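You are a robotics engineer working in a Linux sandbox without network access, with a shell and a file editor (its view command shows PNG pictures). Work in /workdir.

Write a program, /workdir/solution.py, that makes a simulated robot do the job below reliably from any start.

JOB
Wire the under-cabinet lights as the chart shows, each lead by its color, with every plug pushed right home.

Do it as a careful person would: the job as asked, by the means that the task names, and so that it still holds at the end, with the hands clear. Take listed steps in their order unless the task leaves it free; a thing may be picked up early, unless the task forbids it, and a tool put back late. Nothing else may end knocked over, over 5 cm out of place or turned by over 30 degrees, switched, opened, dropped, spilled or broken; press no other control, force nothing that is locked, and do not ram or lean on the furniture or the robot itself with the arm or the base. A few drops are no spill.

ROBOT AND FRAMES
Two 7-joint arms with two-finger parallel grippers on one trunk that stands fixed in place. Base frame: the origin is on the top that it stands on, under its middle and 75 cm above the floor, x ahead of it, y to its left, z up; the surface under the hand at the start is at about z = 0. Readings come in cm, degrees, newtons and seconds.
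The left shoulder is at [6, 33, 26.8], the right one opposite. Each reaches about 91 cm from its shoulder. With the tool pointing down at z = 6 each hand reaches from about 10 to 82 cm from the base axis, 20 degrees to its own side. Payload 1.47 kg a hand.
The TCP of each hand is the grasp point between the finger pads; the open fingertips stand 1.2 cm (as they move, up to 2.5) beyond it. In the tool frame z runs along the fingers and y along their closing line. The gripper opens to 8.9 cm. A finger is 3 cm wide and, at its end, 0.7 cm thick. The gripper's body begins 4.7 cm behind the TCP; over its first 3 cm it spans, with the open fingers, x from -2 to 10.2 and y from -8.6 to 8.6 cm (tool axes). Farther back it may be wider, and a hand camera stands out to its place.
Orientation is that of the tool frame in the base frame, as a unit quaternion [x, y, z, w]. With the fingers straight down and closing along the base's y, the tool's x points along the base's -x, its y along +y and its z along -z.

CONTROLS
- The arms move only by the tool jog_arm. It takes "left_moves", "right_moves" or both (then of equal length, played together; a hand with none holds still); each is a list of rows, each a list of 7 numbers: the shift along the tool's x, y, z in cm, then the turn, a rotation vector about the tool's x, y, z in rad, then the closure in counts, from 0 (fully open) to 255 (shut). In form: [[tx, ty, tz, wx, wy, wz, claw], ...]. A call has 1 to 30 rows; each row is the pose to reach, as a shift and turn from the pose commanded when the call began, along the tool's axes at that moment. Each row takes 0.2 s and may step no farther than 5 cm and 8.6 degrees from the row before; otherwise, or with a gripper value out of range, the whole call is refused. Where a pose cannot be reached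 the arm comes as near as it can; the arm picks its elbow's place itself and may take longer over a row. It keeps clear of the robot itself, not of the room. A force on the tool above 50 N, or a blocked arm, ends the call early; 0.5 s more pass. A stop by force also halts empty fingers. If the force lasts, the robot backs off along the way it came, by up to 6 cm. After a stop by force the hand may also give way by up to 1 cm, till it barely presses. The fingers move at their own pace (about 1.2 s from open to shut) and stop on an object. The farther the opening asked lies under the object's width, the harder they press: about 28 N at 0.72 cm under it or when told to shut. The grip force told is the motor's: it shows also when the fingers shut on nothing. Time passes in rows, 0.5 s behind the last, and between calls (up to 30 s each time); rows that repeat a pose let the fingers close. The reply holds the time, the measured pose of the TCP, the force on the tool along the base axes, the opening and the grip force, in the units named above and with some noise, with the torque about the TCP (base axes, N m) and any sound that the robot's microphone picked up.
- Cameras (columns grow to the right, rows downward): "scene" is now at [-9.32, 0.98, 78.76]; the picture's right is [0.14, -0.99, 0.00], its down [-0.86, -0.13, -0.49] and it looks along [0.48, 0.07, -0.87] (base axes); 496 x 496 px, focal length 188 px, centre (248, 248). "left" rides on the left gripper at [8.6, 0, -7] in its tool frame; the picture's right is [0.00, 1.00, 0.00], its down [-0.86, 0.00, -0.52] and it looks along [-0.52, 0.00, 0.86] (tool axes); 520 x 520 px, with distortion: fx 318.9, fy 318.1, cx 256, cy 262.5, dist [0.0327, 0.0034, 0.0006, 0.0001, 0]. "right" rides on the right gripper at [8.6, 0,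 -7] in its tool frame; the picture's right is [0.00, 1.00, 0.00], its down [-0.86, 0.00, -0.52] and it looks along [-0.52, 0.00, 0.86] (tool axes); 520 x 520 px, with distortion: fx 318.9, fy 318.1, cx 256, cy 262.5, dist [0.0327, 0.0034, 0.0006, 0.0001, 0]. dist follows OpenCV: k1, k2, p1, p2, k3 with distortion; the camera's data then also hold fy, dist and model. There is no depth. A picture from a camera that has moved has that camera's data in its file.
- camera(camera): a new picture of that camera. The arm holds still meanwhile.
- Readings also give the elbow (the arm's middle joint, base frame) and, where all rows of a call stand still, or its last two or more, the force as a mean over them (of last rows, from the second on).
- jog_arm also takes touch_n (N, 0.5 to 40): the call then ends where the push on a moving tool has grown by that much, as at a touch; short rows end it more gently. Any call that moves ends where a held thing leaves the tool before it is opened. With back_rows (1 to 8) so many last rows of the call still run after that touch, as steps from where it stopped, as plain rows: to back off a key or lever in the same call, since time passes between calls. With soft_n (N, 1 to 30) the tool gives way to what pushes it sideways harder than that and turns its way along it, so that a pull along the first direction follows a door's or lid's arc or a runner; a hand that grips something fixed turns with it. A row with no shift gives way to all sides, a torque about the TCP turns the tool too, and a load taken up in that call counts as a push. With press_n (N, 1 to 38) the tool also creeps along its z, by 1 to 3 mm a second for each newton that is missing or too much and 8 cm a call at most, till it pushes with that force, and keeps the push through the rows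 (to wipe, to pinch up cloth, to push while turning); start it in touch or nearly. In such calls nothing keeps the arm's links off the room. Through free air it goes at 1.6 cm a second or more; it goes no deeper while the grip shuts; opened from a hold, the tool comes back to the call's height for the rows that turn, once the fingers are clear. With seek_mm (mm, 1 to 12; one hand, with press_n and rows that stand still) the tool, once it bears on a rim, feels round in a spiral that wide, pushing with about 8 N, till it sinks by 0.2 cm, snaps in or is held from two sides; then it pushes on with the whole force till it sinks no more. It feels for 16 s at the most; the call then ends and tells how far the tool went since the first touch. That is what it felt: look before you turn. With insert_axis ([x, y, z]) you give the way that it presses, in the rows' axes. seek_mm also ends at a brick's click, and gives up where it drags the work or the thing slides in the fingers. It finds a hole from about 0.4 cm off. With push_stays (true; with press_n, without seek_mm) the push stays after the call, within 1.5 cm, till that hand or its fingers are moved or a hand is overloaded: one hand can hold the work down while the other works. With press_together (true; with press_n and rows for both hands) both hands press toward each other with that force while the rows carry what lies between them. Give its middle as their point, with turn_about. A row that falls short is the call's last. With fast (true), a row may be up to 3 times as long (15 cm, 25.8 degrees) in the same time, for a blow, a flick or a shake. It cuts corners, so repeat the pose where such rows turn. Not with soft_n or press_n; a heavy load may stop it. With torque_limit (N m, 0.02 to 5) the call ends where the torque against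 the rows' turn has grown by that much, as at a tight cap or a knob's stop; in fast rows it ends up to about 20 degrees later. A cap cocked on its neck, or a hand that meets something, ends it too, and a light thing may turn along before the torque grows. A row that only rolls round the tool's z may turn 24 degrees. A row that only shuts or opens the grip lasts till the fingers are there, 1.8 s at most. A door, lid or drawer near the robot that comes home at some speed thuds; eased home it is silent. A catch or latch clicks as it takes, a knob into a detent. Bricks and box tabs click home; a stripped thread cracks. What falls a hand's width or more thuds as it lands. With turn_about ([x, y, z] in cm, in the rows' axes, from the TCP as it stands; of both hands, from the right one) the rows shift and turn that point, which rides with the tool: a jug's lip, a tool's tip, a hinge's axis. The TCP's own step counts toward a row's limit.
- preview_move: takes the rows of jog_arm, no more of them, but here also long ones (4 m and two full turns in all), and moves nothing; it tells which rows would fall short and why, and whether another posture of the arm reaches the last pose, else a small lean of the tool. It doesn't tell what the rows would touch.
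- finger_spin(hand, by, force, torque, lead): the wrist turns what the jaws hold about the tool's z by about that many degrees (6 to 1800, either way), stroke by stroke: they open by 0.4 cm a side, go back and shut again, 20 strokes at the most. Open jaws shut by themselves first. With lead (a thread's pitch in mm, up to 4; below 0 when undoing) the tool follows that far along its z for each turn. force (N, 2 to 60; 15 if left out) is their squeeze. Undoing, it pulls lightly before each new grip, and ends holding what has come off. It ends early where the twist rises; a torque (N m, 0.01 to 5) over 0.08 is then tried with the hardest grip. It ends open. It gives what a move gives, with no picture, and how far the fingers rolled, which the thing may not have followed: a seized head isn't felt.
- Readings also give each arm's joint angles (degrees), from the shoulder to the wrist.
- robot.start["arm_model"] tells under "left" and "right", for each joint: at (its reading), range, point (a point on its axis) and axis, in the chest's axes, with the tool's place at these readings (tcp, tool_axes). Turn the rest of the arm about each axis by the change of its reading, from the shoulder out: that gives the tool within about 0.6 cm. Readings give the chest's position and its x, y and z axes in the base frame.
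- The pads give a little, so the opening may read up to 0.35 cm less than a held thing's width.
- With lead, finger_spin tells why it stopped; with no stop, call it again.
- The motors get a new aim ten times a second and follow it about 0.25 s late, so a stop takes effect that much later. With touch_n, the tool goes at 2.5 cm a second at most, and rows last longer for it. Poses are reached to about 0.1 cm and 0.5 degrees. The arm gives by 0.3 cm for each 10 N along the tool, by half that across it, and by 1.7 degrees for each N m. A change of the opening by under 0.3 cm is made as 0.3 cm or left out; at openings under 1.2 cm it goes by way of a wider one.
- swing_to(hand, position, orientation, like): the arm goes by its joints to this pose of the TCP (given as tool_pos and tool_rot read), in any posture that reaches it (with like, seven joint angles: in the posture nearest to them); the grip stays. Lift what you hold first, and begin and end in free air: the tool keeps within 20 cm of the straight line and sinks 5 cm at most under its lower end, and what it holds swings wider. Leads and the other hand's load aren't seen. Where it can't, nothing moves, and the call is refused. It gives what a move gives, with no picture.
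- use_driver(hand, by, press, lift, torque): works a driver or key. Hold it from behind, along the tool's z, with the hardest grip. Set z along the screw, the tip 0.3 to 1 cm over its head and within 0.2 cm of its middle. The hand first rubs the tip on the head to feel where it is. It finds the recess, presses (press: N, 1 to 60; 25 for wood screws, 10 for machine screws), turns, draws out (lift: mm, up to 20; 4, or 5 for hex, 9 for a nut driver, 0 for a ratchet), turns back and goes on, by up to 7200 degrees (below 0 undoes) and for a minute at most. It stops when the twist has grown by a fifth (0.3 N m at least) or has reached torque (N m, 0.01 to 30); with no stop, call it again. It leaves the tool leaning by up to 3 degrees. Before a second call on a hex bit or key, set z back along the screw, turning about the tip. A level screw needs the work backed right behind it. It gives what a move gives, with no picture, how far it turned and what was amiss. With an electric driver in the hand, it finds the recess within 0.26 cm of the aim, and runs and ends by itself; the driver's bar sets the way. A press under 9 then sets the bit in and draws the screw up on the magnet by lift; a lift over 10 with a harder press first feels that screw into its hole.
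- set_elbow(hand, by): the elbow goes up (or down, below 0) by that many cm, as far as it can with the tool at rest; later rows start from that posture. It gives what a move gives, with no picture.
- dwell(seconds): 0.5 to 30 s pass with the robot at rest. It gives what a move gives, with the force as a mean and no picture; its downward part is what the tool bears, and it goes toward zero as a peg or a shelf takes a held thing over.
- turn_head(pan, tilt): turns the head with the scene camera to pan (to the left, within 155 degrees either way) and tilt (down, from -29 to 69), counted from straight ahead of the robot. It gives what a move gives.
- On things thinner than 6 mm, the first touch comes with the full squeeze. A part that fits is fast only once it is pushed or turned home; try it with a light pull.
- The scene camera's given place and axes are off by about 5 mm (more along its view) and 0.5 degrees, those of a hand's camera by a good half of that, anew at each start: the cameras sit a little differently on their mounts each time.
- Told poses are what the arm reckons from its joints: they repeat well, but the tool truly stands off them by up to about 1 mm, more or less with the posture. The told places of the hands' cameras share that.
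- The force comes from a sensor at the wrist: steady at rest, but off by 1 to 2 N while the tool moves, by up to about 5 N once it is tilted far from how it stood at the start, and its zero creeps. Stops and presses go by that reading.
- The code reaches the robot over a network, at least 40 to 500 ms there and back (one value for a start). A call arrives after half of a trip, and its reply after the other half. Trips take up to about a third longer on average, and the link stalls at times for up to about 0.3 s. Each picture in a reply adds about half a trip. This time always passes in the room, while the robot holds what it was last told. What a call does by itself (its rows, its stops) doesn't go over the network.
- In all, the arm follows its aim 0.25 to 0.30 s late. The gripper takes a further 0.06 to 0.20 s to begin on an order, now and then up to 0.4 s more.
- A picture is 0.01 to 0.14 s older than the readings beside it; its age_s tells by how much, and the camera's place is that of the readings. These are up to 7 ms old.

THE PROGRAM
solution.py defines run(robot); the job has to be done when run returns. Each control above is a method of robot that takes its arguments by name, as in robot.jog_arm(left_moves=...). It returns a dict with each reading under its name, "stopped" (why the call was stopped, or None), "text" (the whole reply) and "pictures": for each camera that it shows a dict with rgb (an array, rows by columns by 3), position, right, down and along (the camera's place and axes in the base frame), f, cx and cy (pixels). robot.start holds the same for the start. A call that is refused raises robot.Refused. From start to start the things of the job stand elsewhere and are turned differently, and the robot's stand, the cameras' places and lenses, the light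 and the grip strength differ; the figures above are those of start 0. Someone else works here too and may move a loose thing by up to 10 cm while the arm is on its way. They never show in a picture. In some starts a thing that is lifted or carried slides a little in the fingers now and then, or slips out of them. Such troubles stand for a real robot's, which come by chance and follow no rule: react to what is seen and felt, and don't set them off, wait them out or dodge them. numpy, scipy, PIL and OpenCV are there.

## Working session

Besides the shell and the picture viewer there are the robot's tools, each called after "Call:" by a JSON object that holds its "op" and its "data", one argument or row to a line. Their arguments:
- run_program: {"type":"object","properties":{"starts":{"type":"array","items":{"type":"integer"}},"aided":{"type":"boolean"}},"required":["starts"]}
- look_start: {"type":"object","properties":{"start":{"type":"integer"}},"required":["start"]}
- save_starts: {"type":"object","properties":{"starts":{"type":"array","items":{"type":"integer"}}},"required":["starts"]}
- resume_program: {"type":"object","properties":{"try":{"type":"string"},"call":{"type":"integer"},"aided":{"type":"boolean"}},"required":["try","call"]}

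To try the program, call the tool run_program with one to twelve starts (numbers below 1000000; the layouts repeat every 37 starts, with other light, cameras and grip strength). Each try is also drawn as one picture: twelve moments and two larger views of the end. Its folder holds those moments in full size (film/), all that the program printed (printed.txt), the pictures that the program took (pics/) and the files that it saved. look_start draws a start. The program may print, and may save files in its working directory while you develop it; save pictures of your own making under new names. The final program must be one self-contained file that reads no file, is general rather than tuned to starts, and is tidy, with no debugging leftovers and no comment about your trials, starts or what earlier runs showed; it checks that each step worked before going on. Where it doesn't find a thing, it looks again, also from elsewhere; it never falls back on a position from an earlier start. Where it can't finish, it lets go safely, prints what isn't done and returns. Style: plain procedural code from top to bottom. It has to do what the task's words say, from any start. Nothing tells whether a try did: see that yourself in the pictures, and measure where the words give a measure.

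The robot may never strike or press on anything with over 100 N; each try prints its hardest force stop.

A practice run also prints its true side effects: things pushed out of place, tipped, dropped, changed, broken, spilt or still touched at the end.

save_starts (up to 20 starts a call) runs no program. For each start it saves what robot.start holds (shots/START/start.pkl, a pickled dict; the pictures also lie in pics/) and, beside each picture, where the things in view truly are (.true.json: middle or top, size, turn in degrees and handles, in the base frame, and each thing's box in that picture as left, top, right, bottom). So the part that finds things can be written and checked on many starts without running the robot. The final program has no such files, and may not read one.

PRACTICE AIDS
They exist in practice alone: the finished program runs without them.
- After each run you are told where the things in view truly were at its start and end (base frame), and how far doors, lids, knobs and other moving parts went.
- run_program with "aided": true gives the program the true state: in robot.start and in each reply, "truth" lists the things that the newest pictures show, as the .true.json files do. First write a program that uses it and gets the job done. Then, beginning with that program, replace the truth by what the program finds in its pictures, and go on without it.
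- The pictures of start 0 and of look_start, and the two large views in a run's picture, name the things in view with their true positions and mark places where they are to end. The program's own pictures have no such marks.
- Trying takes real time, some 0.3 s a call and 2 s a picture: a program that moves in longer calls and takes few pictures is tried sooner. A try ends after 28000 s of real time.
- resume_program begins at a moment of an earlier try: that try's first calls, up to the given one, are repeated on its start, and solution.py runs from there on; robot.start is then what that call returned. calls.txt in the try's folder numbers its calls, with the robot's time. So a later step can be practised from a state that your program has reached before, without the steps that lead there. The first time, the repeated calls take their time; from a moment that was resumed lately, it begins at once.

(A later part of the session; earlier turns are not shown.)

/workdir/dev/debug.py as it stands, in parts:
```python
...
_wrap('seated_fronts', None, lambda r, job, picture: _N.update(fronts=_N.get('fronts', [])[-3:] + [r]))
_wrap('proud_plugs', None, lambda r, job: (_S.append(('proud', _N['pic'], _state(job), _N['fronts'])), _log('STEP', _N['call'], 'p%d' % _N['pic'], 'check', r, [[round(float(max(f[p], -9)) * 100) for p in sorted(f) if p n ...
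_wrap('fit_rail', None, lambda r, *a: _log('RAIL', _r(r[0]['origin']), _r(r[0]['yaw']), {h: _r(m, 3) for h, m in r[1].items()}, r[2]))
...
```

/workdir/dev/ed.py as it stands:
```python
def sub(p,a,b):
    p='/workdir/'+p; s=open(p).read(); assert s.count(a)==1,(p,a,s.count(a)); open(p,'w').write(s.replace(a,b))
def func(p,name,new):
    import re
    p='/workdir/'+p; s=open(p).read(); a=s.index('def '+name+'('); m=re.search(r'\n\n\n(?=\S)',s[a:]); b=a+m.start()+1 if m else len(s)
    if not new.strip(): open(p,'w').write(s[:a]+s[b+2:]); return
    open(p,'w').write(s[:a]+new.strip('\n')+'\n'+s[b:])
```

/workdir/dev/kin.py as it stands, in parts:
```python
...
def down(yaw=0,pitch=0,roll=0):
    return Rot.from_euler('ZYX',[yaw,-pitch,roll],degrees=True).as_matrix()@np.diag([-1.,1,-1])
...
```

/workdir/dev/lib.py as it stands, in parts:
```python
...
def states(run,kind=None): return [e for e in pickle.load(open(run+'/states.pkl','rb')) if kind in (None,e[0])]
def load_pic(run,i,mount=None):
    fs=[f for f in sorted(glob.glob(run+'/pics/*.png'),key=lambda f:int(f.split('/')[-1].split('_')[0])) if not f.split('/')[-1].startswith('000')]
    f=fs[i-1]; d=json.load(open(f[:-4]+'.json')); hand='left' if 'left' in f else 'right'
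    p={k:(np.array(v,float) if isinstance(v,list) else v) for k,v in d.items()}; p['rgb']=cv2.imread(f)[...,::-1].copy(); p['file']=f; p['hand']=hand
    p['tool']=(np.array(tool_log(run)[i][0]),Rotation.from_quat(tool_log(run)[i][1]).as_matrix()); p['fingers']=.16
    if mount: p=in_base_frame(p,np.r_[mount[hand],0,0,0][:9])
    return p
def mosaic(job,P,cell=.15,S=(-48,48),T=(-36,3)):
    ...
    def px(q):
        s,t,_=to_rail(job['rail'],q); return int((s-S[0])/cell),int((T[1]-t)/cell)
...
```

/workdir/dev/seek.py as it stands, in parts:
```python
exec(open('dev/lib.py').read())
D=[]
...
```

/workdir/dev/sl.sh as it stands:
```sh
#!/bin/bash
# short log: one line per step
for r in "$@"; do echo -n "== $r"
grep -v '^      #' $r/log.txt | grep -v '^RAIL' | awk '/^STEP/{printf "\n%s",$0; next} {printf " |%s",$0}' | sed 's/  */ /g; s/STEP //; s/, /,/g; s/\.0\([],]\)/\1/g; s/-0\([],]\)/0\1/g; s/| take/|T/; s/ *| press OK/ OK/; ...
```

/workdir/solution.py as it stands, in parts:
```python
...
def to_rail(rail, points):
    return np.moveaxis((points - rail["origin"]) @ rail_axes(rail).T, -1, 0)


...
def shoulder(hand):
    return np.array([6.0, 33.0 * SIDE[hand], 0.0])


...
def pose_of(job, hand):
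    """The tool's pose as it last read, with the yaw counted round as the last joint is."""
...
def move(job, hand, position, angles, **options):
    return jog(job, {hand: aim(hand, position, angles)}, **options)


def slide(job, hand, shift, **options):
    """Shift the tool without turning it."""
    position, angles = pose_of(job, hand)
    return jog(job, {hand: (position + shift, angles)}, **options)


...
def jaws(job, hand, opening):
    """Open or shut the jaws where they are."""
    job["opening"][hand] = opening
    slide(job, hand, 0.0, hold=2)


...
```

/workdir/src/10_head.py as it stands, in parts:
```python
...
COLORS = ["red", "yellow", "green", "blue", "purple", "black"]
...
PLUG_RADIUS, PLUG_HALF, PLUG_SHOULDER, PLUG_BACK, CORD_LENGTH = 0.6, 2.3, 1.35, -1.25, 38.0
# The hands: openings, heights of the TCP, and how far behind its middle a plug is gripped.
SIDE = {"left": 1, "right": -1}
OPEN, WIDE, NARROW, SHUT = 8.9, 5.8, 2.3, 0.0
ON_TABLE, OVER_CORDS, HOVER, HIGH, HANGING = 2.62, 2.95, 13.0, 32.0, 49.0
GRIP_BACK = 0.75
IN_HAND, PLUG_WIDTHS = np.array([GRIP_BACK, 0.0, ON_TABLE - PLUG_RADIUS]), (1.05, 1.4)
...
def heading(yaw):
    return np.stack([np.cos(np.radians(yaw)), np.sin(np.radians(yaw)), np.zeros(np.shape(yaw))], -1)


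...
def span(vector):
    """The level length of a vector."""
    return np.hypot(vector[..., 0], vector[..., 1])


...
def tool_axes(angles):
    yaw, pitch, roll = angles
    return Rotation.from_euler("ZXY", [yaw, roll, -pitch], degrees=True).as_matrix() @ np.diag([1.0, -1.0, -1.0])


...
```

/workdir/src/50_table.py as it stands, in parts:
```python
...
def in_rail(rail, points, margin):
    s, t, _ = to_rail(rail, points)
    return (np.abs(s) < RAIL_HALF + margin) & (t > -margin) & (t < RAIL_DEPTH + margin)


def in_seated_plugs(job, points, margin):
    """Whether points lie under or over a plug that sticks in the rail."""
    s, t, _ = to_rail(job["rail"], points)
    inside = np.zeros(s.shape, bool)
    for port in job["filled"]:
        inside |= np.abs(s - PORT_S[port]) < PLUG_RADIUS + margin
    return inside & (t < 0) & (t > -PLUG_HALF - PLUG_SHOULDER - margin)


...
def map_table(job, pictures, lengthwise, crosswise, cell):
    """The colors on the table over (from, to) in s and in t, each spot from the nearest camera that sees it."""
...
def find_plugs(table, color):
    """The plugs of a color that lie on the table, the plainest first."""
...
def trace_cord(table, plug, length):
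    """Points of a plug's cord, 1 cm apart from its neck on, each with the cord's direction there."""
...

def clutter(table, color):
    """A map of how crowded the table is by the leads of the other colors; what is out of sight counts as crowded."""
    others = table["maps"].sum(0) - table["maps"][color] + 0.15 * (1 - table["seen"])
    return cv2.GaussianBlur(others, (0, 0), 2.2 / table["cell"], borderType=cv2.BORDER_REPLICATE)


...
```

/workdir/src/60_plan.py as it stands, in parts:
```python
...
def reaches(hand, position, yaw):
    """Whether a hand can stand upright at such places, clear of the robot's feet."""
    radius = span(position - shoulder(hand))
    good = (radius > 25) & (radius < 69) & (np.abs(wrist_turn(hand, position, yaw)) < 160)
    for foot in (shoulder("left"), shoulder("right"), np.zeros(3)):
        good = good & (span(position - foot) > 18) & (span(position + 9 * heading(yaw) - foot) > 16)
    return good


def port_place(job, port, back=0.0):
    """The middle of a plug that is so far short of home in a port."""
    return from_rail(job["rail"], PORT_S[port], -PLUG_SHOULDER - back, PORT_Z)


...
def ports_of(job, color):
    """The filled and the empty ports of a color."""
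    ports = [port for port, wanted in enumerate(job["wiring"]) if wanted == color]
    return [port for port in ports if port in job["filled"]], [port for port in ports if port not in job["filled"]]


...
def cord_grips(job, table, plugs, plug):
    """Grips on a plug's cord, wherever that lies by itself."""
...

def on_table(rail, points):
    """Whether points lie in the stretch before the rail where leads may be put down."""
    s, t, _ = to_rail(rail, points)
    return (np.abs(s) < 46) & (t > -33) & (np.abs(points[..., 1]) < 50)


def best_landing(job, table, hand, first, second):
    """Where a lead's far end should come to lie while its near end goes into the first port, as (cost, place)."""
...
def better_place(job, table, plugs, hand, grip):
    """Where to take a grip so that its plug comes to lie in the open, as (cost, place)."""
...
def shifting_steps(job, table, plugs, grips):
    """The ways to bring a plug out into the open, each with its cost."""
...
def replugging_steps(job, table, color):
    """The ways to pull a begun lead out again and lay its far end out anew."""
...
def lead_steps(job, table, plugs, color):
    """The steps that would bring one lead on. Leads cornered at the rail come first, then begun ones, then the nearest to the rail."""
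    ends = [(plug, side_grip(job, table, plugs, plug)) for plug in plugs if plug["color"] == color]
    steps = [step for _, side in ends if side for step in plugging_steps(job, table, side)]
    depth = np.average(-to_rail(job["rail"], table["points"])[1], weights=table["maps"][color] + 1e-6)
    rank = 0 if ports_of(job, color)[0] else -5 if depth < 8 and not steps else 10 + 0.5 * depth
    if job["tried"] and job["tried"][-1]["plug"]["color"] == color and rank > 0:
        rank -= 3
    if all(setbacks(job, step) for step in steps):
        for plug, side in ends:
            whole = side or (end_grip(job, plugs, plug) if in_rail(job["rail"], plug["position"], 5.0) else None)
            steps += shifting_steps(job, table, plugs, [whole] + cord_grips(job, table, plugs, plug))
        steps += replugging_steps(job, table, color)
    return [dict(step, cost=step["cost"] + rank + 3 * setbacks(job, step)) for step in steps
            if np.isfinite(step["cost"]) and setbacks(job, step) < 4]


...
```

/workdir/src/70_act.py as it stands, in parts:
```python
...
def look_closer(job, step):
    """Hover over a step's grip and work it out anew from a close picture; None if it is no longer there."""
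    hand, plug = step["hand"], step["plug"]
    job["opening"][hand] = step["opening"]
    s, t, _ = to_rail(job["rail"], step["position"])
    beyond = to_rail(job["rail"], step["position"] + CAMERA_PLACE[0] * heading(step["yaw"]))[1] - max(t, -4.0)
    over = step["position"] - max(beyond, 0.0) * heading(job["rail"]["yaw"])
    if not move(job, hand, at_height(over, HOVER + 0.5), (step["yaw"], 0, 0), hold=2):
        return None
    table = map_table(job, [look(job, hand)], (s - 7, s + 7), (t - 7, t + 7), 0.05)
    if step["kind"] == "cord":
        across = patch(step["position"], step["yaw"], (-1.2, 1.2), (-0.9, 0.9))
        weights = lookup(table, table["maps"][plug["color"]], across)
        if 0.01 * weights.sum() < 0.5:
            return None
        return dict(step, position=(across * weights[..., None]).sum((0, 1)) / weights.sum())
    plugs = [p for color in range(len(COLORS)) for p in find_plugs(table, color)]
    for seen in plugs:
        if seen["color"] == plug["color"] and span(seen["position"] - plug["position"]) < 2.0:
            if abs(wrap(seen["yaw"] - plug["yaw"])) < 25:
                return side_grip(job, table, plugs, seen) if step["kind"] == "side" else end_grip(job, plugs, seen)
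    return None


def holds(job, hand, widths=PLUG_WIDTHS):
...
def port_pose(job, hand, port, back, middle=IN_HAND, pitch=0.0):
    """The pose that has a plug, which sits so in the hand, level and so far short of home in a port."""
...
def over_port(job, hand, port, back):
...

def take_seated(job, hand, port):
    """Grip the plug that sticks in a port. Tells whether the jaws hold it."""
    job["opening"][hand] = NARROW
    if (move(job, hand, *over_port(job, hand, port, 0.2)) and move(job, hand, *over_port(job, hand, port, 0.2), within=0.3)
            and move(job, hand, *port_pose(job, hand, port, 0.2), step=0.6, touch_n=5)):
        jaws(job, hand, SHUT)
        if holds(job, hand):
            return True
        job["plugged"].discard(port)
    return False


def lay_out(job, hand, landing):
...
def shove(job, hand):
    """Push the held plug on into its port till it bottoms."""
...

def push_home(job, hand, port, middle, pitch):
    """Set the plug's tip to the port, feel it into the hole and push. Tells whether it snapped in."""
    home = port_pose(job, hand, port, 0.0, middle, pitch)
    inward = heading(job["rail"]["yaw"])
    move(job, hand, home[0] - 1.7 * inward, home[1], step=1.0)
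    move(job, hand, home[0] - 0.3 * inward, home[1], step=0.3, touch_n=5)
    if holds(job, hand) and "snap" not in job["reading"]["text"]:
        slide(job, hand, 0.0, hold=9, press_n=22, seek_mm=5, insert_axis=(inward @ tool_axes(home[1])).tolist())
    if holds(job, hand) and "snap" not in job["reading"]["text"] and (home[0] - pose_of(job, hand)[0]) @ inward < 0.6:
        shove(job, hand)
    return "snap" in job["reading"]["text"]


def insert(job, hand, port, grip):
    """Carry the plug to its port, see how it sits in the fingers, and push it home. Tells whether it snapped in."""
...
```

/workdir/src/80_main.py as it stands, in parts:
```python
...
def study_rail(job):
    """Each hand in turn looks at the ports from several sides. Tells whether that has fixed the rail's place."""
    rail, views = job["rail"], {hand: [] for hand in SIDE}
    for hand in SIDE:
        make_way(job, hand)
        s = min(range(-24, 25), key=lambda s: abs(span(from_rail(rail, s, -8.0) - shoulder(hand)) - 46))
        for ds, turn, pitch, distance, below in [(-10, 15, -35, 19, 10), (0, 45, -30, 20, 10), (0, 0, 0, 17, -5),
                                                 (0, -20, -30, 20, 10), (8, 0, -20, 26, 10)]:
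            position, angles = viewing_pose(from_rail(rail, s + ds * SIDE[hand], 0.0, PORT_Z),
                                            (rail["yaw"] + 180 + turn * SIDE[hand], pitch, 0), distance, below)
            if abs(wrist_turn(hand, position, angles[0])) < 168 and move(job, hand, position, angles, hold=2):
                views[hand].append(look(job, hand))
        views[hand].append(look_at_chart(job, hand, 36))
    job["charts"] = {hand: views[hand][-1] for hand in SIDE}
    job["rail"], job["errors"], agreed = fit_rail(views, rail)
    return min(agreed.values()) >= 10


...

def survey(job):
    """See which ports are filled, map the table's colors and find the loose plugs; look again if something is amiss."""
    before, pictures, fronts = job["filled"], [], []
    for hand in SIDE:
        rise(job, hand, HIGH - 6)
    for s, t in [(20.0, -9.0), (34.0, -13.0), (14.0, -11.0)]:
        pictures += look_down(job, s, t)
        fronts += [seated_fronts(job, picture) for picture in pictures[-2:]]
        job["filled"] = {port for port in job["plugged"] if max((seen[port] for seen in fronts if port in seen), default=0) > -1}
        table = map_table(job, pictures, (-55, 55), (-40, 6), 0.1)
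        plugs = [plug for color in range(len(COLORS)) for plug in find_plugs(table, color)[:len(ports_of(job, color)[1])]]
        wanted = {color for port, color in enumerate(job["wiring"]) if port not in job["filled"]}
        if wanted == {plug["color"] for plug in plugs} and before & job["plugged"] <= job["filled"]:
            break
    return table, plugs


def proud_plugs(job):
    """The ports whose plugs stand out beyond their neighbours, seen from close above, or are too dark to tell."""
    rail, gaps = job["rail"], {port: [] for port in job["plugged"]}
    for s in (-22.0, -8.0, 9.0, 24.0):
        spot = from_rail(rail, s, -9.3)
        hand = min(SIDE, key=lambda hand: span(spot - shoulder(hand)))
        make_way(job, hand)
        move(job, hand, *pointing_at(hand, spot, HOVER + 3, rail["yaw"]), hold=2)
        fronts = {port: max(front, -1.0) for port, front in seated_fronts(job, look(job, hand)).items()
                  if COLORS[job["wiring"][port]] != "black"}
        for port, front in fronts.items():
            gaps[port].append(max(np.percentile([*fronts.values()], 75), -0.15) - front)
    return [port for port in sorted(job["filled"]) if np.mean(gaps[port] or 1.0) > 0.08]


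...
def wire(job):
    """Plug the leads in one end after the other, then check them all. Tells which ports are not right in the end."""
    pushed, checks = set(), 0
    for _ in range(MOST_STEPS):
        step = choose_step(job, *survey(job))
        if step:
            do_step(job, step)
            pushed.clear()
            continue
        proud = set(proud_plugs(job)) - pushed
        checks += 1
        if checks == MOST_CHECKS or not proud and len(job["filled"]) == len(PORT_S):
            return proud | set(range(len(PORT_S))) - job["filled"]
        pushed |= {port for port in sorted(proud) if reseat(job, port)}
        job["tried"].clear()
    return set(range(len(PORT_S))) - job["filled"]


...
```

View /workdir/dev/m1.png

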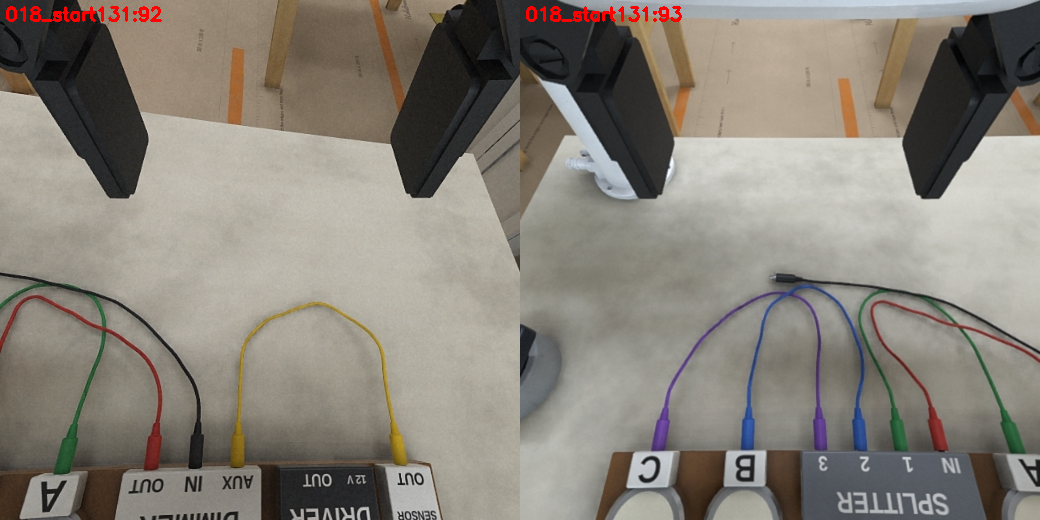

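```bash
cd /workdir && python - <<'E'
import sys; sys.path.insert(0,'dev')
from ed import *
sub('src/10_head.py','''SIDE = {"left": 1, "right": -1}
''','''SIDE = {"left": 1, "right": -1}
FEET = np.array([[6.0, 33.0, 0.0], [6.0, -33.0, 0.0], [0.0, 0.0, 0.0]])
''')
sub('src/50_table.py','''    for hand in SIDE:
        seen &= span(points - shoulder(hand)) > 8.5
''','''    for foot in FEET:
        seen &= span(points - foot) > 8.5
''')
sub('src/60_plan.py','for foot in (shoulder("left"), shoulder("right"), np.zeros(3)):','for foot in FEET:')
sub('src/80_main.py','''def survey(job):''','''def loose_plugs(job, table, color):
    """The plugs of a color that are still to be plugged in; that of a begun lead lies within its cord's reach."""
    filled, empty = ports_of(job, color)
    return [plug for plug in find_plugs(table, color)
            if all(span(plug["position"] - port_place(job, port)) < CORD_LENGTH + 6 for port in filled)][:len(empty)]


def survey(job):''')
sub('src/80_main.py','for plug in find_plugs(table, color)[:len(ports_of(job, color)[1])]]','for plug in loose_plugs(job, table, color)]')
sub('src/80_main.py','''def proud_plugs(job):
    """The ports whose plugs stand out beyond their neighbours, seen from close above, or are too dark to tell."""''','''def proud_plugs(job, pushed):
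    """The ports whose plugs stand out beyond their neighbours, seen from close above.

    A plug that is in doubt, or too dark to measure, counts as proud unless it has just been pushed again.
    """''')
sub('src/80_main.py','''    return [port for port in sorted(job["filled"]) if np.mean(gaps[port] or 1.0) > 0.08]''','''    return {port for port in job["filled"] if np.mean(gaps[port] or 0.07) > (0.1 if port in pushed else 0.045)}''')
sub('src/80_main.py','proud = set(proud_plugs(job)) - pushed','proud = proud_plugs(job, pushed)')
func('src/70_act.py','take_seated','''def take_seated(job, hand, port):
    """Grip the plug that sticks in a port. Tells whether the jaws hold it."""
    job["opening"][hand] = NARROW
    over = over_port(job, hand, port, 0.2)
    if not (move(job, hand, *over) and move(job, hand, *over, within=0.3)
            and move(job, hand, *port_pose(job, hand, port, 0.2), step=0.6, touch_n=5)):
        return False
    jaws(job, hand, SHUT)
    if job["reading"][hand + "_grip_width"] < PLUG_WIDTHS[0]:
        job["plugged"].discard(port)
    return holds(job, hand)
''')
func('src/70_act.py','push_home','''def snapped(job):
    return "snap" in job["reading"]["text"]


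def push_home(job, hand, port, middle, pitch):
    """Set the plug's tip to the port, feel it into the hole and push. Tells whether it snapped in.

    A plug that stops short gets a shove as it stands, and then another with the hand back on the port's axis.
    """
    home, angles = port_pose(job, hand, port, 0.0, middle, pitch)
    inward = heading(job["rail"]["yaw"])
    move(job, hand, home - 1.7 * inward, angles, step=1.0)
    move(job, hand, home - 0.3 * inward, angles, step=0.3, touch_n=5)
    if holds(job, hand) and not snapped(job):
        slide(job, hand, 0.0, hold=9, press_n=22, seek_mm=5, insert_axis=(inward @ tool_axes(angles)).tolist())
    for centred in (False, True):
        short = (home - pose_of(job, hand)[0]) @ inward
        if holds(job, hand) and not snapped(job) and short < 0.6:
            if centred:
                move(job, hand, home - (short + 0.2) * inward, angles, step=0.1, touch_n=12)
            if not snapped(job):
                shove(job, hand)
    return snapped(job)
''')
sub('dev/debug.py',"lambda r, job: (_S.append(('proud'","lambda r, job, pushed: (_S.append(('proud'")
sub('dev/debug.py',"'check', r, ","'check', sorted(r), ")
E
cat src/*.py dev/debug.py > solution.py && python -m py_compile solution.py; python - <<'E'
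exec(open('dev/lib.py').read())
# plugs found now against the truth, over the surveys of recent runs
from multiprocessing import Pool
def one(run):
    out=[]
    for e in states(run,'survey'):
        job=e[2]; T=[t for t in e[4] if t['name'].endswith('plug')]
        for p in e[3]:
            same=[t for t in T if t['name']==COLORS[p['color']]+' plug']
            if len(same)==2 and min(span(np.array(t['centre'])-p['position']) for t in same)>1.5: out.append((run[5:],e[1],COLORS[p['color']],p['position'][:2].round().tolist(),round(p['score'],2)))
    return out
for run in sorted(glob.glob('runs/01[5678]_*')):
    for o in one(run): print(o)
E
```

```text
('015_start1', 86, 'black', [9.0, -7.0], np.float64(0.72))
('015_start2', 24, 'yellow', [25.0, -14.0], np.float64(0.73))
('015_start2', 29, 'yellow', [25.0, -14.0], np.float64(0.73))
('015_start2', 32, 'yellow', [25.0, -14.0], np.float64(0.73))
('015_start2', 37, 'yellow', [25.0, -14.0], np.float64(0.74))
('015_start2', 42, 'yellow', [25.0, -13.0], np.float64(0.74))
('015_start2', 52, 'yellow', [25.0, -13.0], np.float64(0.73))
('015_start20', 27, 'black', [94.0, 27.0], np.float64(0.81))
('015_start20', 75, 'black', [93.0, 24.0], np.float64(0.82))
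('015_start20', 86, 'black', [94.0, 27.0], np.float64(0.81))
('015_start23', 36, 'black', [0.0, 4.0], np.float64(0.86))
('015_start23', 39, 'black', [0.0, 4.0], np.float64(0.86))
('015_start23', 97, 'black', [-0.0, 4.0], np.float64(0.87))
('015_start23', 107, 'black', [-0.0, 4.0], np.float64(0.86))
('018_start131', 21, 'black', [0.0, 4.0], np.float64(0.87))
('018_start131', 24, 'black', [0.0, 4.0], np.float64(0.86))
('018_start131', 64, 'black', [0.0, 4.0], np.float64(0.87))
('018_start131', 93, 'black', [-0.0, 4.0], np.float64(0.87))
('018_start20', 76, 'black', [94.0, 28.0], np.float64(0.81))
('018_start23', 13, 'black', [0.0, 4.0], np.float64(0.86))
('018_start23', 54, 'black', [-0.0, 4.0], np.float64(0.86))
('018_start23', 58, 'black', [0.0, 4.0], np.float64(0.87))
```

```bash
cd /workdir && python - <<'E'
import sys; sys.path.insert(0,'dev')
from ed import *
func('src/80_main.py','loose_plugs','''def loose_plugs(job, table, color):
    """The plugs of a color that are still to be plugged in; that of a begun lead lies within its cord's reach."""
    filled, empty = ports_of(job, color)
    plugs = [plug for plug in find_plugs(table, color)
             if empty and all(span(plug["position"] - port_place(job, port)) < CORD_LENGTH + 6 for port in filled)]
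    return [plug for rank, plug in enumerate(plugs) if rank < len(empty) or plug["score"] > 0.8]
''')
E
cat src/*.py dev/debug.py > solution.py && python -m py_compile solution.py; for r in 018_start97 017_start36 016_start22; do bash dev/sl.sh runs/$r | head -16 | cut -c1-260; done
```

```text
== runs/018_start97
45 p16 purple side l [60,-1] 0 -> 11 L[42,22] |T 2.64 OK | @ [-1,0] -42
72 p21 purple side r [40,22] 9 -> 9 |T 2.99 1.19 | down [24,16]
88 p24 purple side r [25,16] -29 -> 9 |T 2.63 1.19 |H [0,-0.2] 8 OK
110 p29 green side l [25,3] 180 -> 7 L[66,21] |T 2.53 OK | @ [-15,5] 104
136 p34 green seated l [42,-5] -90 -> 7 L[65,22] | seated 7 | HEARD pop 143 |H [0.3,-0.1] 0 true [0.2,-0.1] -1 OK | MISSING 42
168 p42 green seated r [42,-5] -90 -> 7 L[14,17] | seated 7 1.19 | HEARD pop 174 OK | @ [-5,-5] 35
191 p46 green cord r [14,11] 350 -> [25,19] |T 2.61 0.29 
207 p49 green seated l [42,-5] -90 -> 7 L[70,17] | seated 7 1.19 | HEARD pop 214 OK | @ [3,1] 19
232 p53 green side l [72,17] 58 -> 5 |T 2.67 OK
255 p58 blue side l [40,3] 171 -> 10 L[52,21] |T 3.09 1.19 | down [47,3]
273 p61 blue cord l [56,0] 348 -> [30,5] |T 2.89 0.12 | STOP 283 touch | MISSING 64
291 p64 blue cord r [66,0] 364 -> [43,4] |T 2.6 0.17 
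306 p67 blue side l [64,4] -31 -> 10 L[52,21] |T 2.69 OK | @ [4,-4] -36
332 p72 blue side l [55,17] 12 -> 8 |T 3.03 1.19 | down [50,21]
350 p75 blue side l [50,20] 9 -> 8 |T 2.62 OK
== runs/017_start36
30 p14 purple ends r [39,-29] 0 -> [32,-39] |T 2.69 4.52 
47 p17 purple side r [32,-38] -86 -> 11 L[26,-3] |T 2.63 OK | @ [2,1] -26
71 p22 purple side r [29,-2] 88 -> 9 |T 2.95 | down [32,-24]
87 p25 purple side r [31,-24] 109 -> 9 |T 2.93 1.19 | down [32,-39]
104 p28 purple side r [33,-39] -150 -> [32,-45] |T 2.65 1.19 
120 p31 purple side r [32,-45] -153 -> 9 |T 2.57 OK
141 p36 blue side l [32,28] 102 -> 8 L[18,11] |T 2.63 OK | @ [0,3] -16
166 p41 blue cord l [26,-5] 305 -> [26,-10] |T 2.61 0.29 
182 p44 blue side r [19,8] 110 -> 10 |T 3.0 1.19 | down [27,4] | STOP 190 (right hand): the held thing left the tool;
196 p47 blue side r [19,9] 103 -> [19,5] |T 2.62 
212 p50 blue side l [19,6] 71 -> 10 |T 2.56 OK
233 p55 red side l [37,20] 76 -> 6 L[30,25] |T 2.67 OK | @ [8,-1] -30
257 p60 red side l [38,23] 78 -> 4 |T 2.59 1.19 OK
279 p65 green side l [31,13] 81 -> 7 L[30,21] |T 2.67 OK | @ [-1,-4] -48
303 p70 green side r [28,16] 60 -> 5 |T 2.64 1.19 OK
== runs/016_start22
30 p14 green ends r [40,-42] 0 -> [32,-42] |T 2.78 1.15 
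46 p17 blue ends l [39,23] 0 -> [33,28] |T 2.69 4.51 
62 p20 blue side l [32,27] 99 -> 8 L[18,11] |T 2.67 |H [-0.1,-0.3] -9 true [0.2,0.8] 53 | shove 0.0 | press FAILED [13.03,-1.41,5.97] 1.25 |H [0.1,0.2] 28 true [-0.2,0.7] 73 | shove 0.04 | press FAILED [13.14,-0.59,7.4] 1.25 | down [33,38]
100 p27 green side r [34,-42] -44 -> 7 L[30,-47] |T 2.7 OK | @ [-1,4] 5
124 p32 green cord l [29,-32] 269 -> [30,-17] |T 2.6 0.29 | MISSING 35
140 p35 green side l [29,-28] -87 -> 5 |T 2.64 OK
161 p40 purple side r [35,-24] -90 -> 11 L[34,-1] |T 2.67 |H [0.3,-0.1] 14 OK | @ [-3,-1] -42
186 p45 purple side r [30,-3] 60 -> 9 |T 3.01 | down [32,-11]
202 p48 purple side r [33,-10] 33 -> 9 |T 2.68 OK
223 p53 red side l [30,20] 90 -> 6 L[28,24] |T 2.95 | down [32,9]
239 p56 red side l [33,11] 87 -> 6 L[28,24] |T 2.9 | down [32,5]
255 p59 red side l [34,8] 68 -> 6 L[28,24] |T 2.62 OK | @ [3,1] -21
279 p64 red side l [32,24] 90 -> 4 |T 2.65 OK
301 p69 blue side r [24,2] -145 -> 10 L[32,7] |T 2.99 | down [32,10]
317 p72 blue side r [32,10] -147 -> 10 L[32,7] |T 2.67 OK | @ [-1,0] 27
```

```bash
cd /workdir && python - <<'E'
import sys; sys.path.insert(0,'dev')
from ed import *
sub('src/50_table.py','''def clutter(table, color):''','''def hidden_plug(table, color):
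    """The best guess at a plug that can't be made out: where its color lies thickest, with the longest cord behind."""
    thick = cv2.GaussianBlur(table["maps"][color], (0, 0), 0.5 / table["cell"])
    thick[~on_table(table["rail"], table["points"]) | in_rail(table["rail"], table["points"], 1.0)] = 0
    middle = table["points"][np.unravel_index(thick.argmax(), thick.shape)]
    return max(({"color": color, "position": middle, "yaw": yaw} for yaw in range(0, 360, 10)),
               key=lambda plug: len(trace_cord(table, plug, 22)))


def clutter(table, color):''')
func('src/60_plan.py','on_table','')
sub('src/50_table.py','''def in_seated_plugs(''','''def on_table(rail, points):
    """Whether points lie in the stretch before the rail where leads may be put down."""
    s, t, _ = to_rail(rail, points)
    return (np.abs(s) < 46) & (t > -33) & (np.abs(points[..., 1]) < 50)


def in_seated_plugs(''')
sub('src/60_plan.py','''        steps += replugging_steps(job, table, color)
''','''        if not ends and not ports_of(job, color)[0]:
            rank += 20
            steps += shifting_steps(job, table, plugs, cord_grips(job, table, plugs, hidden_plug(table, color)))
        steps += replugging_steps(job, table, color)
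''')
E
cat src/*.py dev/debug.py > solution.py && python -m py_compile solution.py; python - <<'E'
exec(open('dev/lib.py').read())
ims=[]
for run,k in [('runs/017_start29',12),('runs/016_start11',6),('runs/018_start97',2)]:
    e=states(run,'survey')[k]; job=e[2]; P=[load_pic(run,i,job['errors']) for i in range(e[1]-e[5]+1,e[1]+1)]
    table=map_table(job,P,(-55,55),(-40,6),.1); table['clutter']=[clutter(table,c) for c in range(6)]; im,px=mosaic(job,P,.1)
    for c in range(6):
        if len(ports_of(job,c)[1])==2:
            t0=time.time(); st=lead_steps(job,table,[p for p in e[3] if p['color']!=c],c)
            if st:
                s=min(st,key=lambda s:s['cost']); pl=better_place(job,table,e[3],s['hand'],s)[1]
                cv2.circle(im,px(s['plug']['position']),12,(255,255,255),1); cv2.arrowedLine(im,px(s['position']),px(pl),(255,0,255),1,tipLength=.05)
            print(run,COLORS[c],len(st),round(time.time()-t0,1))
    ims.append(im)
cv2.imwrite('dev/m1.png',np.vstack(ims)[...,::-1])
E
```

```text
runs/017_start29 yellow 16 0.2
runs/016_start11 red 16 0.2
runs/016_start11 yellow 16 0.2
runs/016_start11 purple 16 0.2
runs/016_start11 black 16 0.2
runs/018_start97 red 16 0.2
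runs/018_start97 yellow 16 0.2
runs/018_start97 green 8 0.1
runs/018_start97 blue 12 0.1
runs/018_start97 black 16 0.2
```

View /workdir/dev/m1.png

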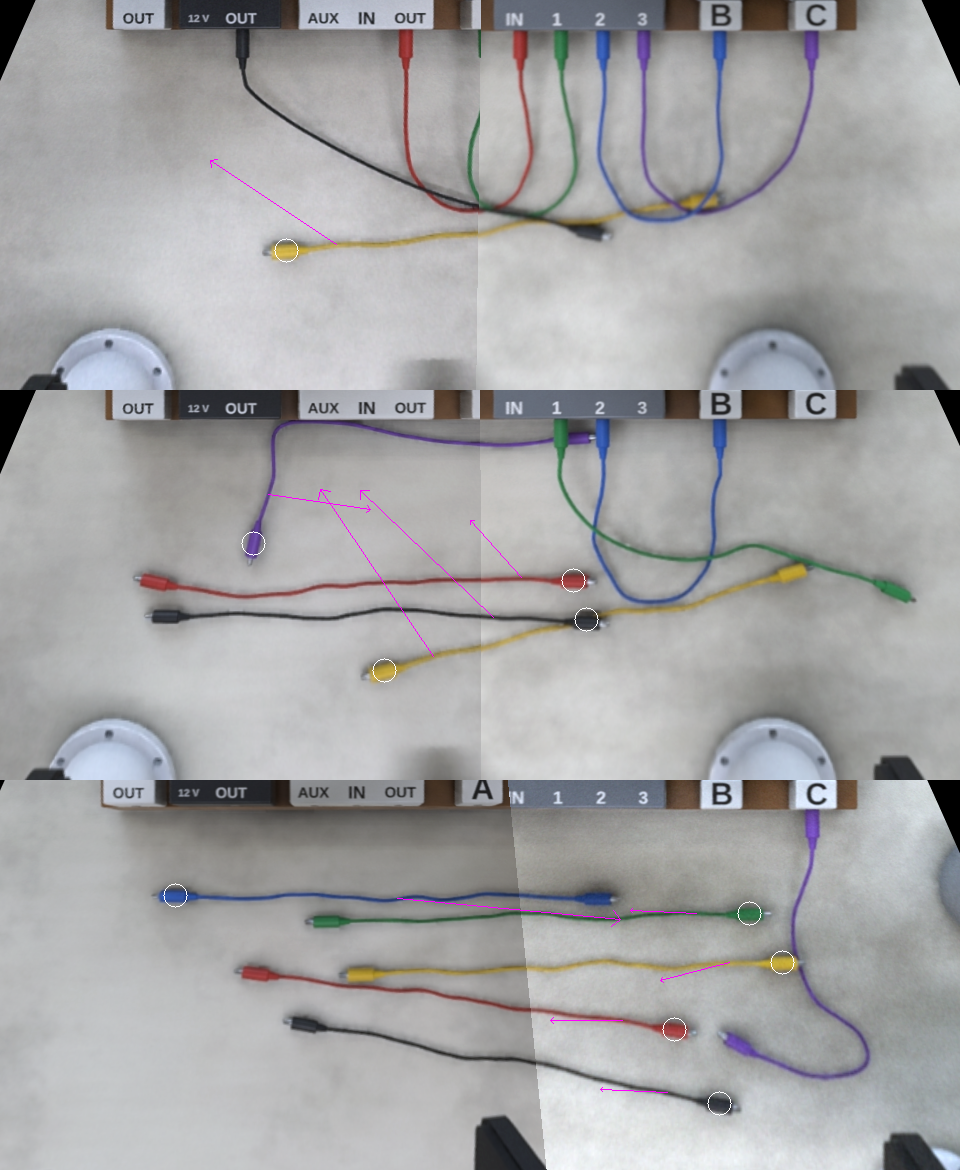

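```bash
cd /workdir && ls && wc -l src/*.py && cat src/10_head.py src/20_motion.py
```

```text
__pycache__
dev
old
pics
runs
shots
solution.py
src
start0
  124 src/10_head.py
  167 src/20_motion.py
   38 src/30_rail.py
   74 src/35_ports.py
   39 src/40_colors.py
  162 src/50_table.py
  228 src/60_plan.py
  174 src/70_act.py
  156 src/80_main.py
 1162 total
"""Wire the under-cabinet lights as the chart shows.

Lengths are in cm and angles in degrees. The rail frame has s along the rail (to the right,
seen from the front), t into the rail and z up, from the foot of the middle of its front.
A tool pose is (position, (yaw, pitch, roll)): with all angles zero the fingers point down,
close along the base's y, and the hand camera stands on the side of the base's +x.
A plug is held pointing along the yaw, so its tip is under the camera.
"""
import cv2
import numpy as np
from scipy.optimize import least_squares, minimize
from scipy.spatial.transform import Rotation

# The rail: its ports from left to right, and its devices (from s, to s, depth, grey level).
PORT_S = np.array([-32.4, -23.4, -16.2, -12.4, -8.6, -1.4, 5.5, 9.2, 13.0, 16.7, 23.6, 31.9])
PORT_NAMES = ["sensor OUT", "driver OUT", "dimmer AUX", "dimmer IN", "dimmer OUT", "light A",
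              "splitter IN", "splitter 1", "splitter 2", "splitter 3", "light B", "light C"]
DEVICES = [(-34.8, -30.1, 5.0, 222), (-28.7, -20.0, 5.0, 56), (-18.2, -6.6, 5.0, 222), (-3.2, 0.4, 2.6, 222),
           (3.7, 18.6, 5.0, 113), (21.8, 25.4, 2.6, 222), (30.1, 33.7, 2.6, 222)]
RAIL_HALF, RAIL_DEPTH, BOARD_TOP, DEVICE_TOP, PORT_Z = 36.5, 9.0, 3.0, 5.4, 4.2

# The leads: their colors, how these show against white, and a plug's measures from its middle.
COLORS = ["red", "yellow", "green", "blue", "purple", "black"]
TONES = np.array([[0.89, 0.35, 0.36], [1.09, 0.94, 0.32], [0.31, 0.67, 0.44], [0.30, 0.49, 0.96], [0.56, 0.38, 0.85]])
PLUG_RADIUS, PLUG_HALF, PLUG_SHOULDER, PLUG_BACK, CORD_LENGTH = 0.6, 2.3, 1.35, -1.25, 38.0

# The hands: openings, heights of the TCP, and how far behind its middle a plug is gripped.
SIDE = {"left": 1, "right": -1}
FEET = np.array([[6.0, 33.0, 0.0], [6.0, -33.0, 0.0], [0.0, 0.0, 0.0]])
OPEN, WIDE, NARROW, SHUT = 8.9, 5.8, 2.3, 0.0
ON_TABLE, OVER_CORDS, HOVER, HIGH, HANGING = 2.62, 2.95, 13.0, 32.0, 49.0
GRIP_BACK = 0.75
IN_HAND, PLUG_WIDTHS = np.array([GRIP_BACK, 0.0, ON_TABLE - PLUG_RADIUS]), (1.05, 1.4)
LAID_OUT = 36.0
MOST_STEPS, MOST_CHECKS = 70, 6
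UP = np.array([0.0, 0.0, 1.0])

# In the tool frame: the hand camera with its right, down and along, and the outer corner of an open finger.
CAMERA_PLACE = np.array([8.6, 0.0, -7.0])
CAMERA_AXES = np.array([[0.0, 1.0, 0.0], [-0.856, 0.0, -0.517], [-0.517, 0.0, 0.856]])
FINGER_CORNER = np.array([1.5, 5.19, 1.03])


# ---------------------------------------------------------------- geometry

def heading(yaw):
    return np.stack([np.cos(np.radians(yaw)), np.sin(np.radians(yaw)), np.zeros(np.shape(yaw))], -1)


def bearing(vector):
    return np.degrees(np.arctan2(vector[..., 1], vector[..., 0]))


def span(vector):
    """The level length of a vector."""
    return np.hypot(vector[..., 0], vector[..., 1])


def wrap(angle):
    return (angle + 180.0) % 360.0 - 180.0


def at_height(position, z):
    return np.array([position[0], position[1], z])


def patch(position, yaw, ahead, aside, cell=0.1):
    """A level grid of points around a position, over (from, to) along the yaw and across it."""
    u, v = np.meshgrid(*[np.linspace(a, b, round((b - a) / cell) + 1) for a, b in (ahead, aside)])
    return position + u[..., None] * heading(yaw) + v[..., None] * heading(yaw + 90)


def tool_axes(angles):
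    yaw, pitch, roll = angles
    return Rotation.from_euler("ZXY", [yaw, roll, -pitch], degrees=True).as_matrix() @ np.diag([1.0, -1.0, -1.0])


def rail_axes(rail):
    return np.array([heading(rail["yaw"] - 90), heading(rail["yaw"]), UP])


def from_rail(rail, s, t, z=0.0):
    return rail["origin"] + np.stack(np.broadcast_arrays(s, t, z), -1) @ rail_axes(rail)


def to_rail(rail, points):
    return np.moveaxis((points - rail["origin"]) @ rail_axes(rail).T, -1, 0)


def project(picture, points):
    """Pixel places of points in the base frame."""
    rays = np.asarray(points, float) - picture["position"]
    depth = np.maximum(rays @ picture["along"], 1e-3)
    x = np.clip(rays @ picture["right"] / depth, -3, 3)
    y = np.clip(rays @ picture["down"] / depth, -3, 3)
    k1, k2, p1, p2, k3 = picture.get("dist", np.zeros(5))
    r2 = x * x + y * y
    gain = 1 + r2 * (k1 + r2 * (k2 + r2 * k3))
    u = x * gain + 2 * p1 * x * y + p2 * (r2 + 2 * x * x)
    v = y * gain + 2 * p2 * x * y + p1 * (r2 + 2 * y * y)
    return np.stack([picture["f"] * u + picture["cx"], picture.get("fy", picture["f"]) * v + picture["cy"]], -1)


def in_frame(picture, points):
    pixels = project(picture, points)
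    return (pixels > 2).all(-1) & (pixels < np.array(picture["rgb"].shape[1::-1]) - 3).all(-1)


def sample(picture, image, points):
    """The values of an image at a grid of points in the base frame; zero outside the picture."""
    return cv2.remap(image, project(picture, points).astype(np.float32), None, cv2.INTER_LINEAR)


def in_tool_frame(picture, errors):
    """A hand's picture with its camera's place and axes in the tool frame, given that hand's errors."""
    right, down, along = Rotation.from_rotvec(errors[3:6]).as_matrix().T @ CAMERA_AXES
    return dict(picture, position=CAMERA_PLACE + errors[:3] @ CAMERA_AXES, right=right, down=down, along=along)


def in_base_frame(picture, errors):
    """The same in the base frame, by the tool's pose as it read when the picture was taken."""
    camera, (position, axes) = in_tool_frame(picture, errors), picture["tool"]
    return dict(camera, position=position + errors[6:] + axes @ camera["position"],
                **{name: axes @ camera[name] for name in ("right", "down", "along")})


# ---------------------------------------------------------------- moving

def shoulder(hand):
    return np.array([6.0, 33.0 * SIDE[hand], 0.0])


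def other(hand):
    return "right" if hand == "left" else "left"


def wrist_turn(hand, position, yaw):
    """About how far the last joint stands from the middle of its range in such a pose."""
    return wrap(yaw - bearing(position - shoulder(hand)))


def wound(hand, position, yaw):
    """The yaw, counted round as the last joint has to turn for it."""
    return bearing(position - shoulder(hand)) + wrist_turn(hand, position, yaw)


def lean_needed(hand, position):
    """How far the fingers must point outward for the arm to get to a position."""
    upright = np.interp(position[2], [HOVER, HIGH, HANGING], [68.0, 61.0, 48.0])
    return np.clip(2 * (span(position - shoulder(hand)) - upright), 0, 45)


def in_air(hand, position, yaw):
    """A pose at that position, as upright as the arm's length allows."""
    lean, turn = lean_needed(hand, position), np.radians(wrist_turn(hand, position, yaw))
    return position, (yaw, lean * np.cos(turn), -lean * np.sin(turn))


def pointing_at(hand, spot, z, yaw):
    """A pose at that height whose fingers point at a spot on the table, as upright as the arm's length allows."""
    for lean in range(46):
        position = at_height(spot, z) - z * np.tan(np.radians(lean)) * heading(bearing(spot - shoulder(hand)))
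        if lean_needed(hand, position) <= lean:
            return in_air(hand, position, yaw)


def pose_of(job, hand):
    """The tool's pose as it last read, with the yaw counted round as the last joint is."""
    reading = job["reading"]
    position = reading[hand + "_tool_pos"] + job["errors"][hand][6:]
    axes = Rotation.from_quat(reading[hand + "_tool_rot"]).as_matrix() @ np.diag([1.0, -1.0, -1.0])
    yaw, roll, pitch = Rotation.from_matrix(axes).as_euler("ZXY", degrees=True)
    rough = bearing(position - shoulder(hand)) + SIDE[hand] * reading[hand + "_joint angles"][6]
    return position, np.array([rough + wrap(yaw - rough), -pitch, roll])


def row(start, pose, opening):
    axes = tool_axes(start[1])
    turn = Rotation.from_matrix(axes.T @ tool_axes(pose[1])).as_rotvec()
    claw = {OPEN: 0, SHUT: 255}.get(opening, 250 - 27.9 * opening)
    return [float(x) for x in (*(axes.T @ (pose[0] - start[0])), *turn, claw)]


def leaning(angles):
    """Which way and how far the fingers lean, as a level vector in the base frame."""
    return angles[1] * heading(angles[0]) + angles[2] * heading(angles[0] + 90)


def between(hand, start, goal, share):
    """A pose on the straight way, bent round the shoulder where it would pass close under it."""
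    position = start[0] + share * (goal[0] - start[0])
    outward = (position - shoulder(hand)) * [1, 1, 0]
    least = min(span(start[0] - shoulder(hand)), span(goal[0] - shoulder(hand)), 32.0)
    yaw = start[1][0] + share * (goal[1][0] - start[1][0])
    lean = leaning(start[1]) + share * (leaning(goal[1]) - leaning(start[1]))
    return position + outward * max(least / span(outward) - 1, 0), (yaw, lean @ heading(yaw), lean @ heading(yaw + 90))


def rows_needed(start, goal, step):
    """How many rows a move takes, at so many cm a row and a turn that the controls allow."""
    tilt = max(span(leaning(start[1])), span(leaning(goal[1])))
    turn = abs(goal[1][0] - start[1][0]) * (1 + tilt / 120) + span(leaning(goal[1]) - leaning(start[1]))
    return np.ceil(max(np.linalg.norm(goal[0] - start[0]) / step, turn / 8.0, 1))


def jog(job, goals, step=3.8, hold=0, within=1.5, **options):
    """Take one hand or both to their poses. Tells whether they got there unhindered."""
    for _ in range(4):
        starts = {hand: pose_of(job, hand) for hand in goals}
        count = max(rows_needed(starts[hand], goals[hand], step) for hand in goals)
        shares = np.minimum(np.arange(1, count + hold + 1) / count, 1)[:30]
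        ways = {hand: [between(hand, starts[hand], goals[hand], share) for share in shares] for hand in goals}
        moves = {hand + "_moves": [row(starts[hand], pose, job["opening"][hand]) for pose in ways[hand]] for hand in goals}
        try:
            job["reading"] = job["robot"].jog_arm(**moves, **options)
        except job["robot"].Refused:
            return False
        if job["reading"]["stopped"]:
            return False
        if shares[-1] == 1:
            break
    misses = [np.subtract(pose_of(job, hand), goals[hand]) for hand in goals]
    return all(np.linalg.norm(shift) < within and np.abs(wrap(turn)).max() < 2 + within for shift, turn in misses)


def aim(hand, position, angles):
    return np.array(position, float), np.array([wound(hand, position, angles[0]), *angles[1:]])


def move(job, hand, position, angles, **options):
    return jog(job, {hand: aim(hand, position, angles)}, **options)


def slide(job, hand, shift, **options):
    """Shift the tool without turning it."""
    position, angles = pose_of(job, hand)
    return jog(job, {hand: (position + shift, angles)}, **options)


def rise(job, hand, z, **options):
    """Go straight up to a height, unless the tool is that high already."""
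    position, angles = pose_of(job, hand)
    return position[2] > z - 0.5 or jog(job, {hand: (at_height(position, z), angles)}, **options)


def jaws(job, hand, opening):
    """Open or shut the jaws where they are."""
    job["opening"][hand] = opening
    slide(job, hand, 0.0, hold=2)


def straighten(job, hand):
    """Bring the elbow back on top where the arm has wound itself aside. The hand must be high in free air."""
    reading, (position, angles) = job["reading"], pose_of(job, hand)
    like = [-SIDE[hand] * bearing(position - shoulder(hand)), -20, 0, 120, 0, 80, SIDE[hand] * wrist_turn(hand, position, angles[0])]
    if max(abs(reading[hand + "_joint angles"][i] - like[i]) for i in (0, 2, 4)) > 20:
        try:
            job["reading"] = job["robot"].swing_to(hand=hand, position=reading[hand + "_tool_pos"],
                                                   orientation=reading[hand + "_tool_rot"], like=[float(x) for x in like])
        except job["robot"].Refused:
            pass


def park(job, hand):
    """Take a hand out to its own side, or high over the chart if that is there."""
    behind = to_rail(job["rail"], shoulder(hand))[1] > 0
    turn, z = (5, HIGH + 10) if behind else (45, HIGH)
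    rise(job, hand, HIGH)
    if move(job, hand, at_height(shoulder(hand) + 38 * heading(turn * SIDE[hand]), z), (20 * SIDE[hand], 0, 0)) and behind:
        straighten(job, hand)


def make_way(job, hand):
    """Leave the table to one hand: the other parks, and this one comes forward if it is over the chart."""
    park(job, other(hand))
    s, t, _ = to_rail(job["rail"], pose_of(job, hand)[0])
    if t > RAIL_DEPTH and move(job, hand, *in_air(hand, from_rail(job["rail"], s, -5.0, HIGH + 2), job["rail"]["yaw"])):
        straighten(job, hand)


def look(job, hand):
    """A picture of a hand's camera, with the slope below its axis at which the fingers begin."""
    picture, reading = job["robot"].camera(camera=hand)["pictures"][hand], job["reading"]
    tool = np.array(reading[hand + "_tool_pos"]), Rotation.from_quat(reading[hand + "_tool_rot"]).as_matrix()
    return in_base_frame(dict(picture, tool=tool, fingers=0.16 if job["opening"][hand] == OPEN else 0.09), job["errors"][hand])


def viewing_pose(target, angles, distance, below):
    """The pose in which the hand camera has the target at that distance, so far below its axis."""
    sight = np.cos(np.radians(below)) * CAMERA_AXES[2] + np.sin(np.radians(below)) * CAMERA_AXES[1]
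    return target - tool_axes(angles) @ (CAMERA_PLACE + distance * sight), angles
```

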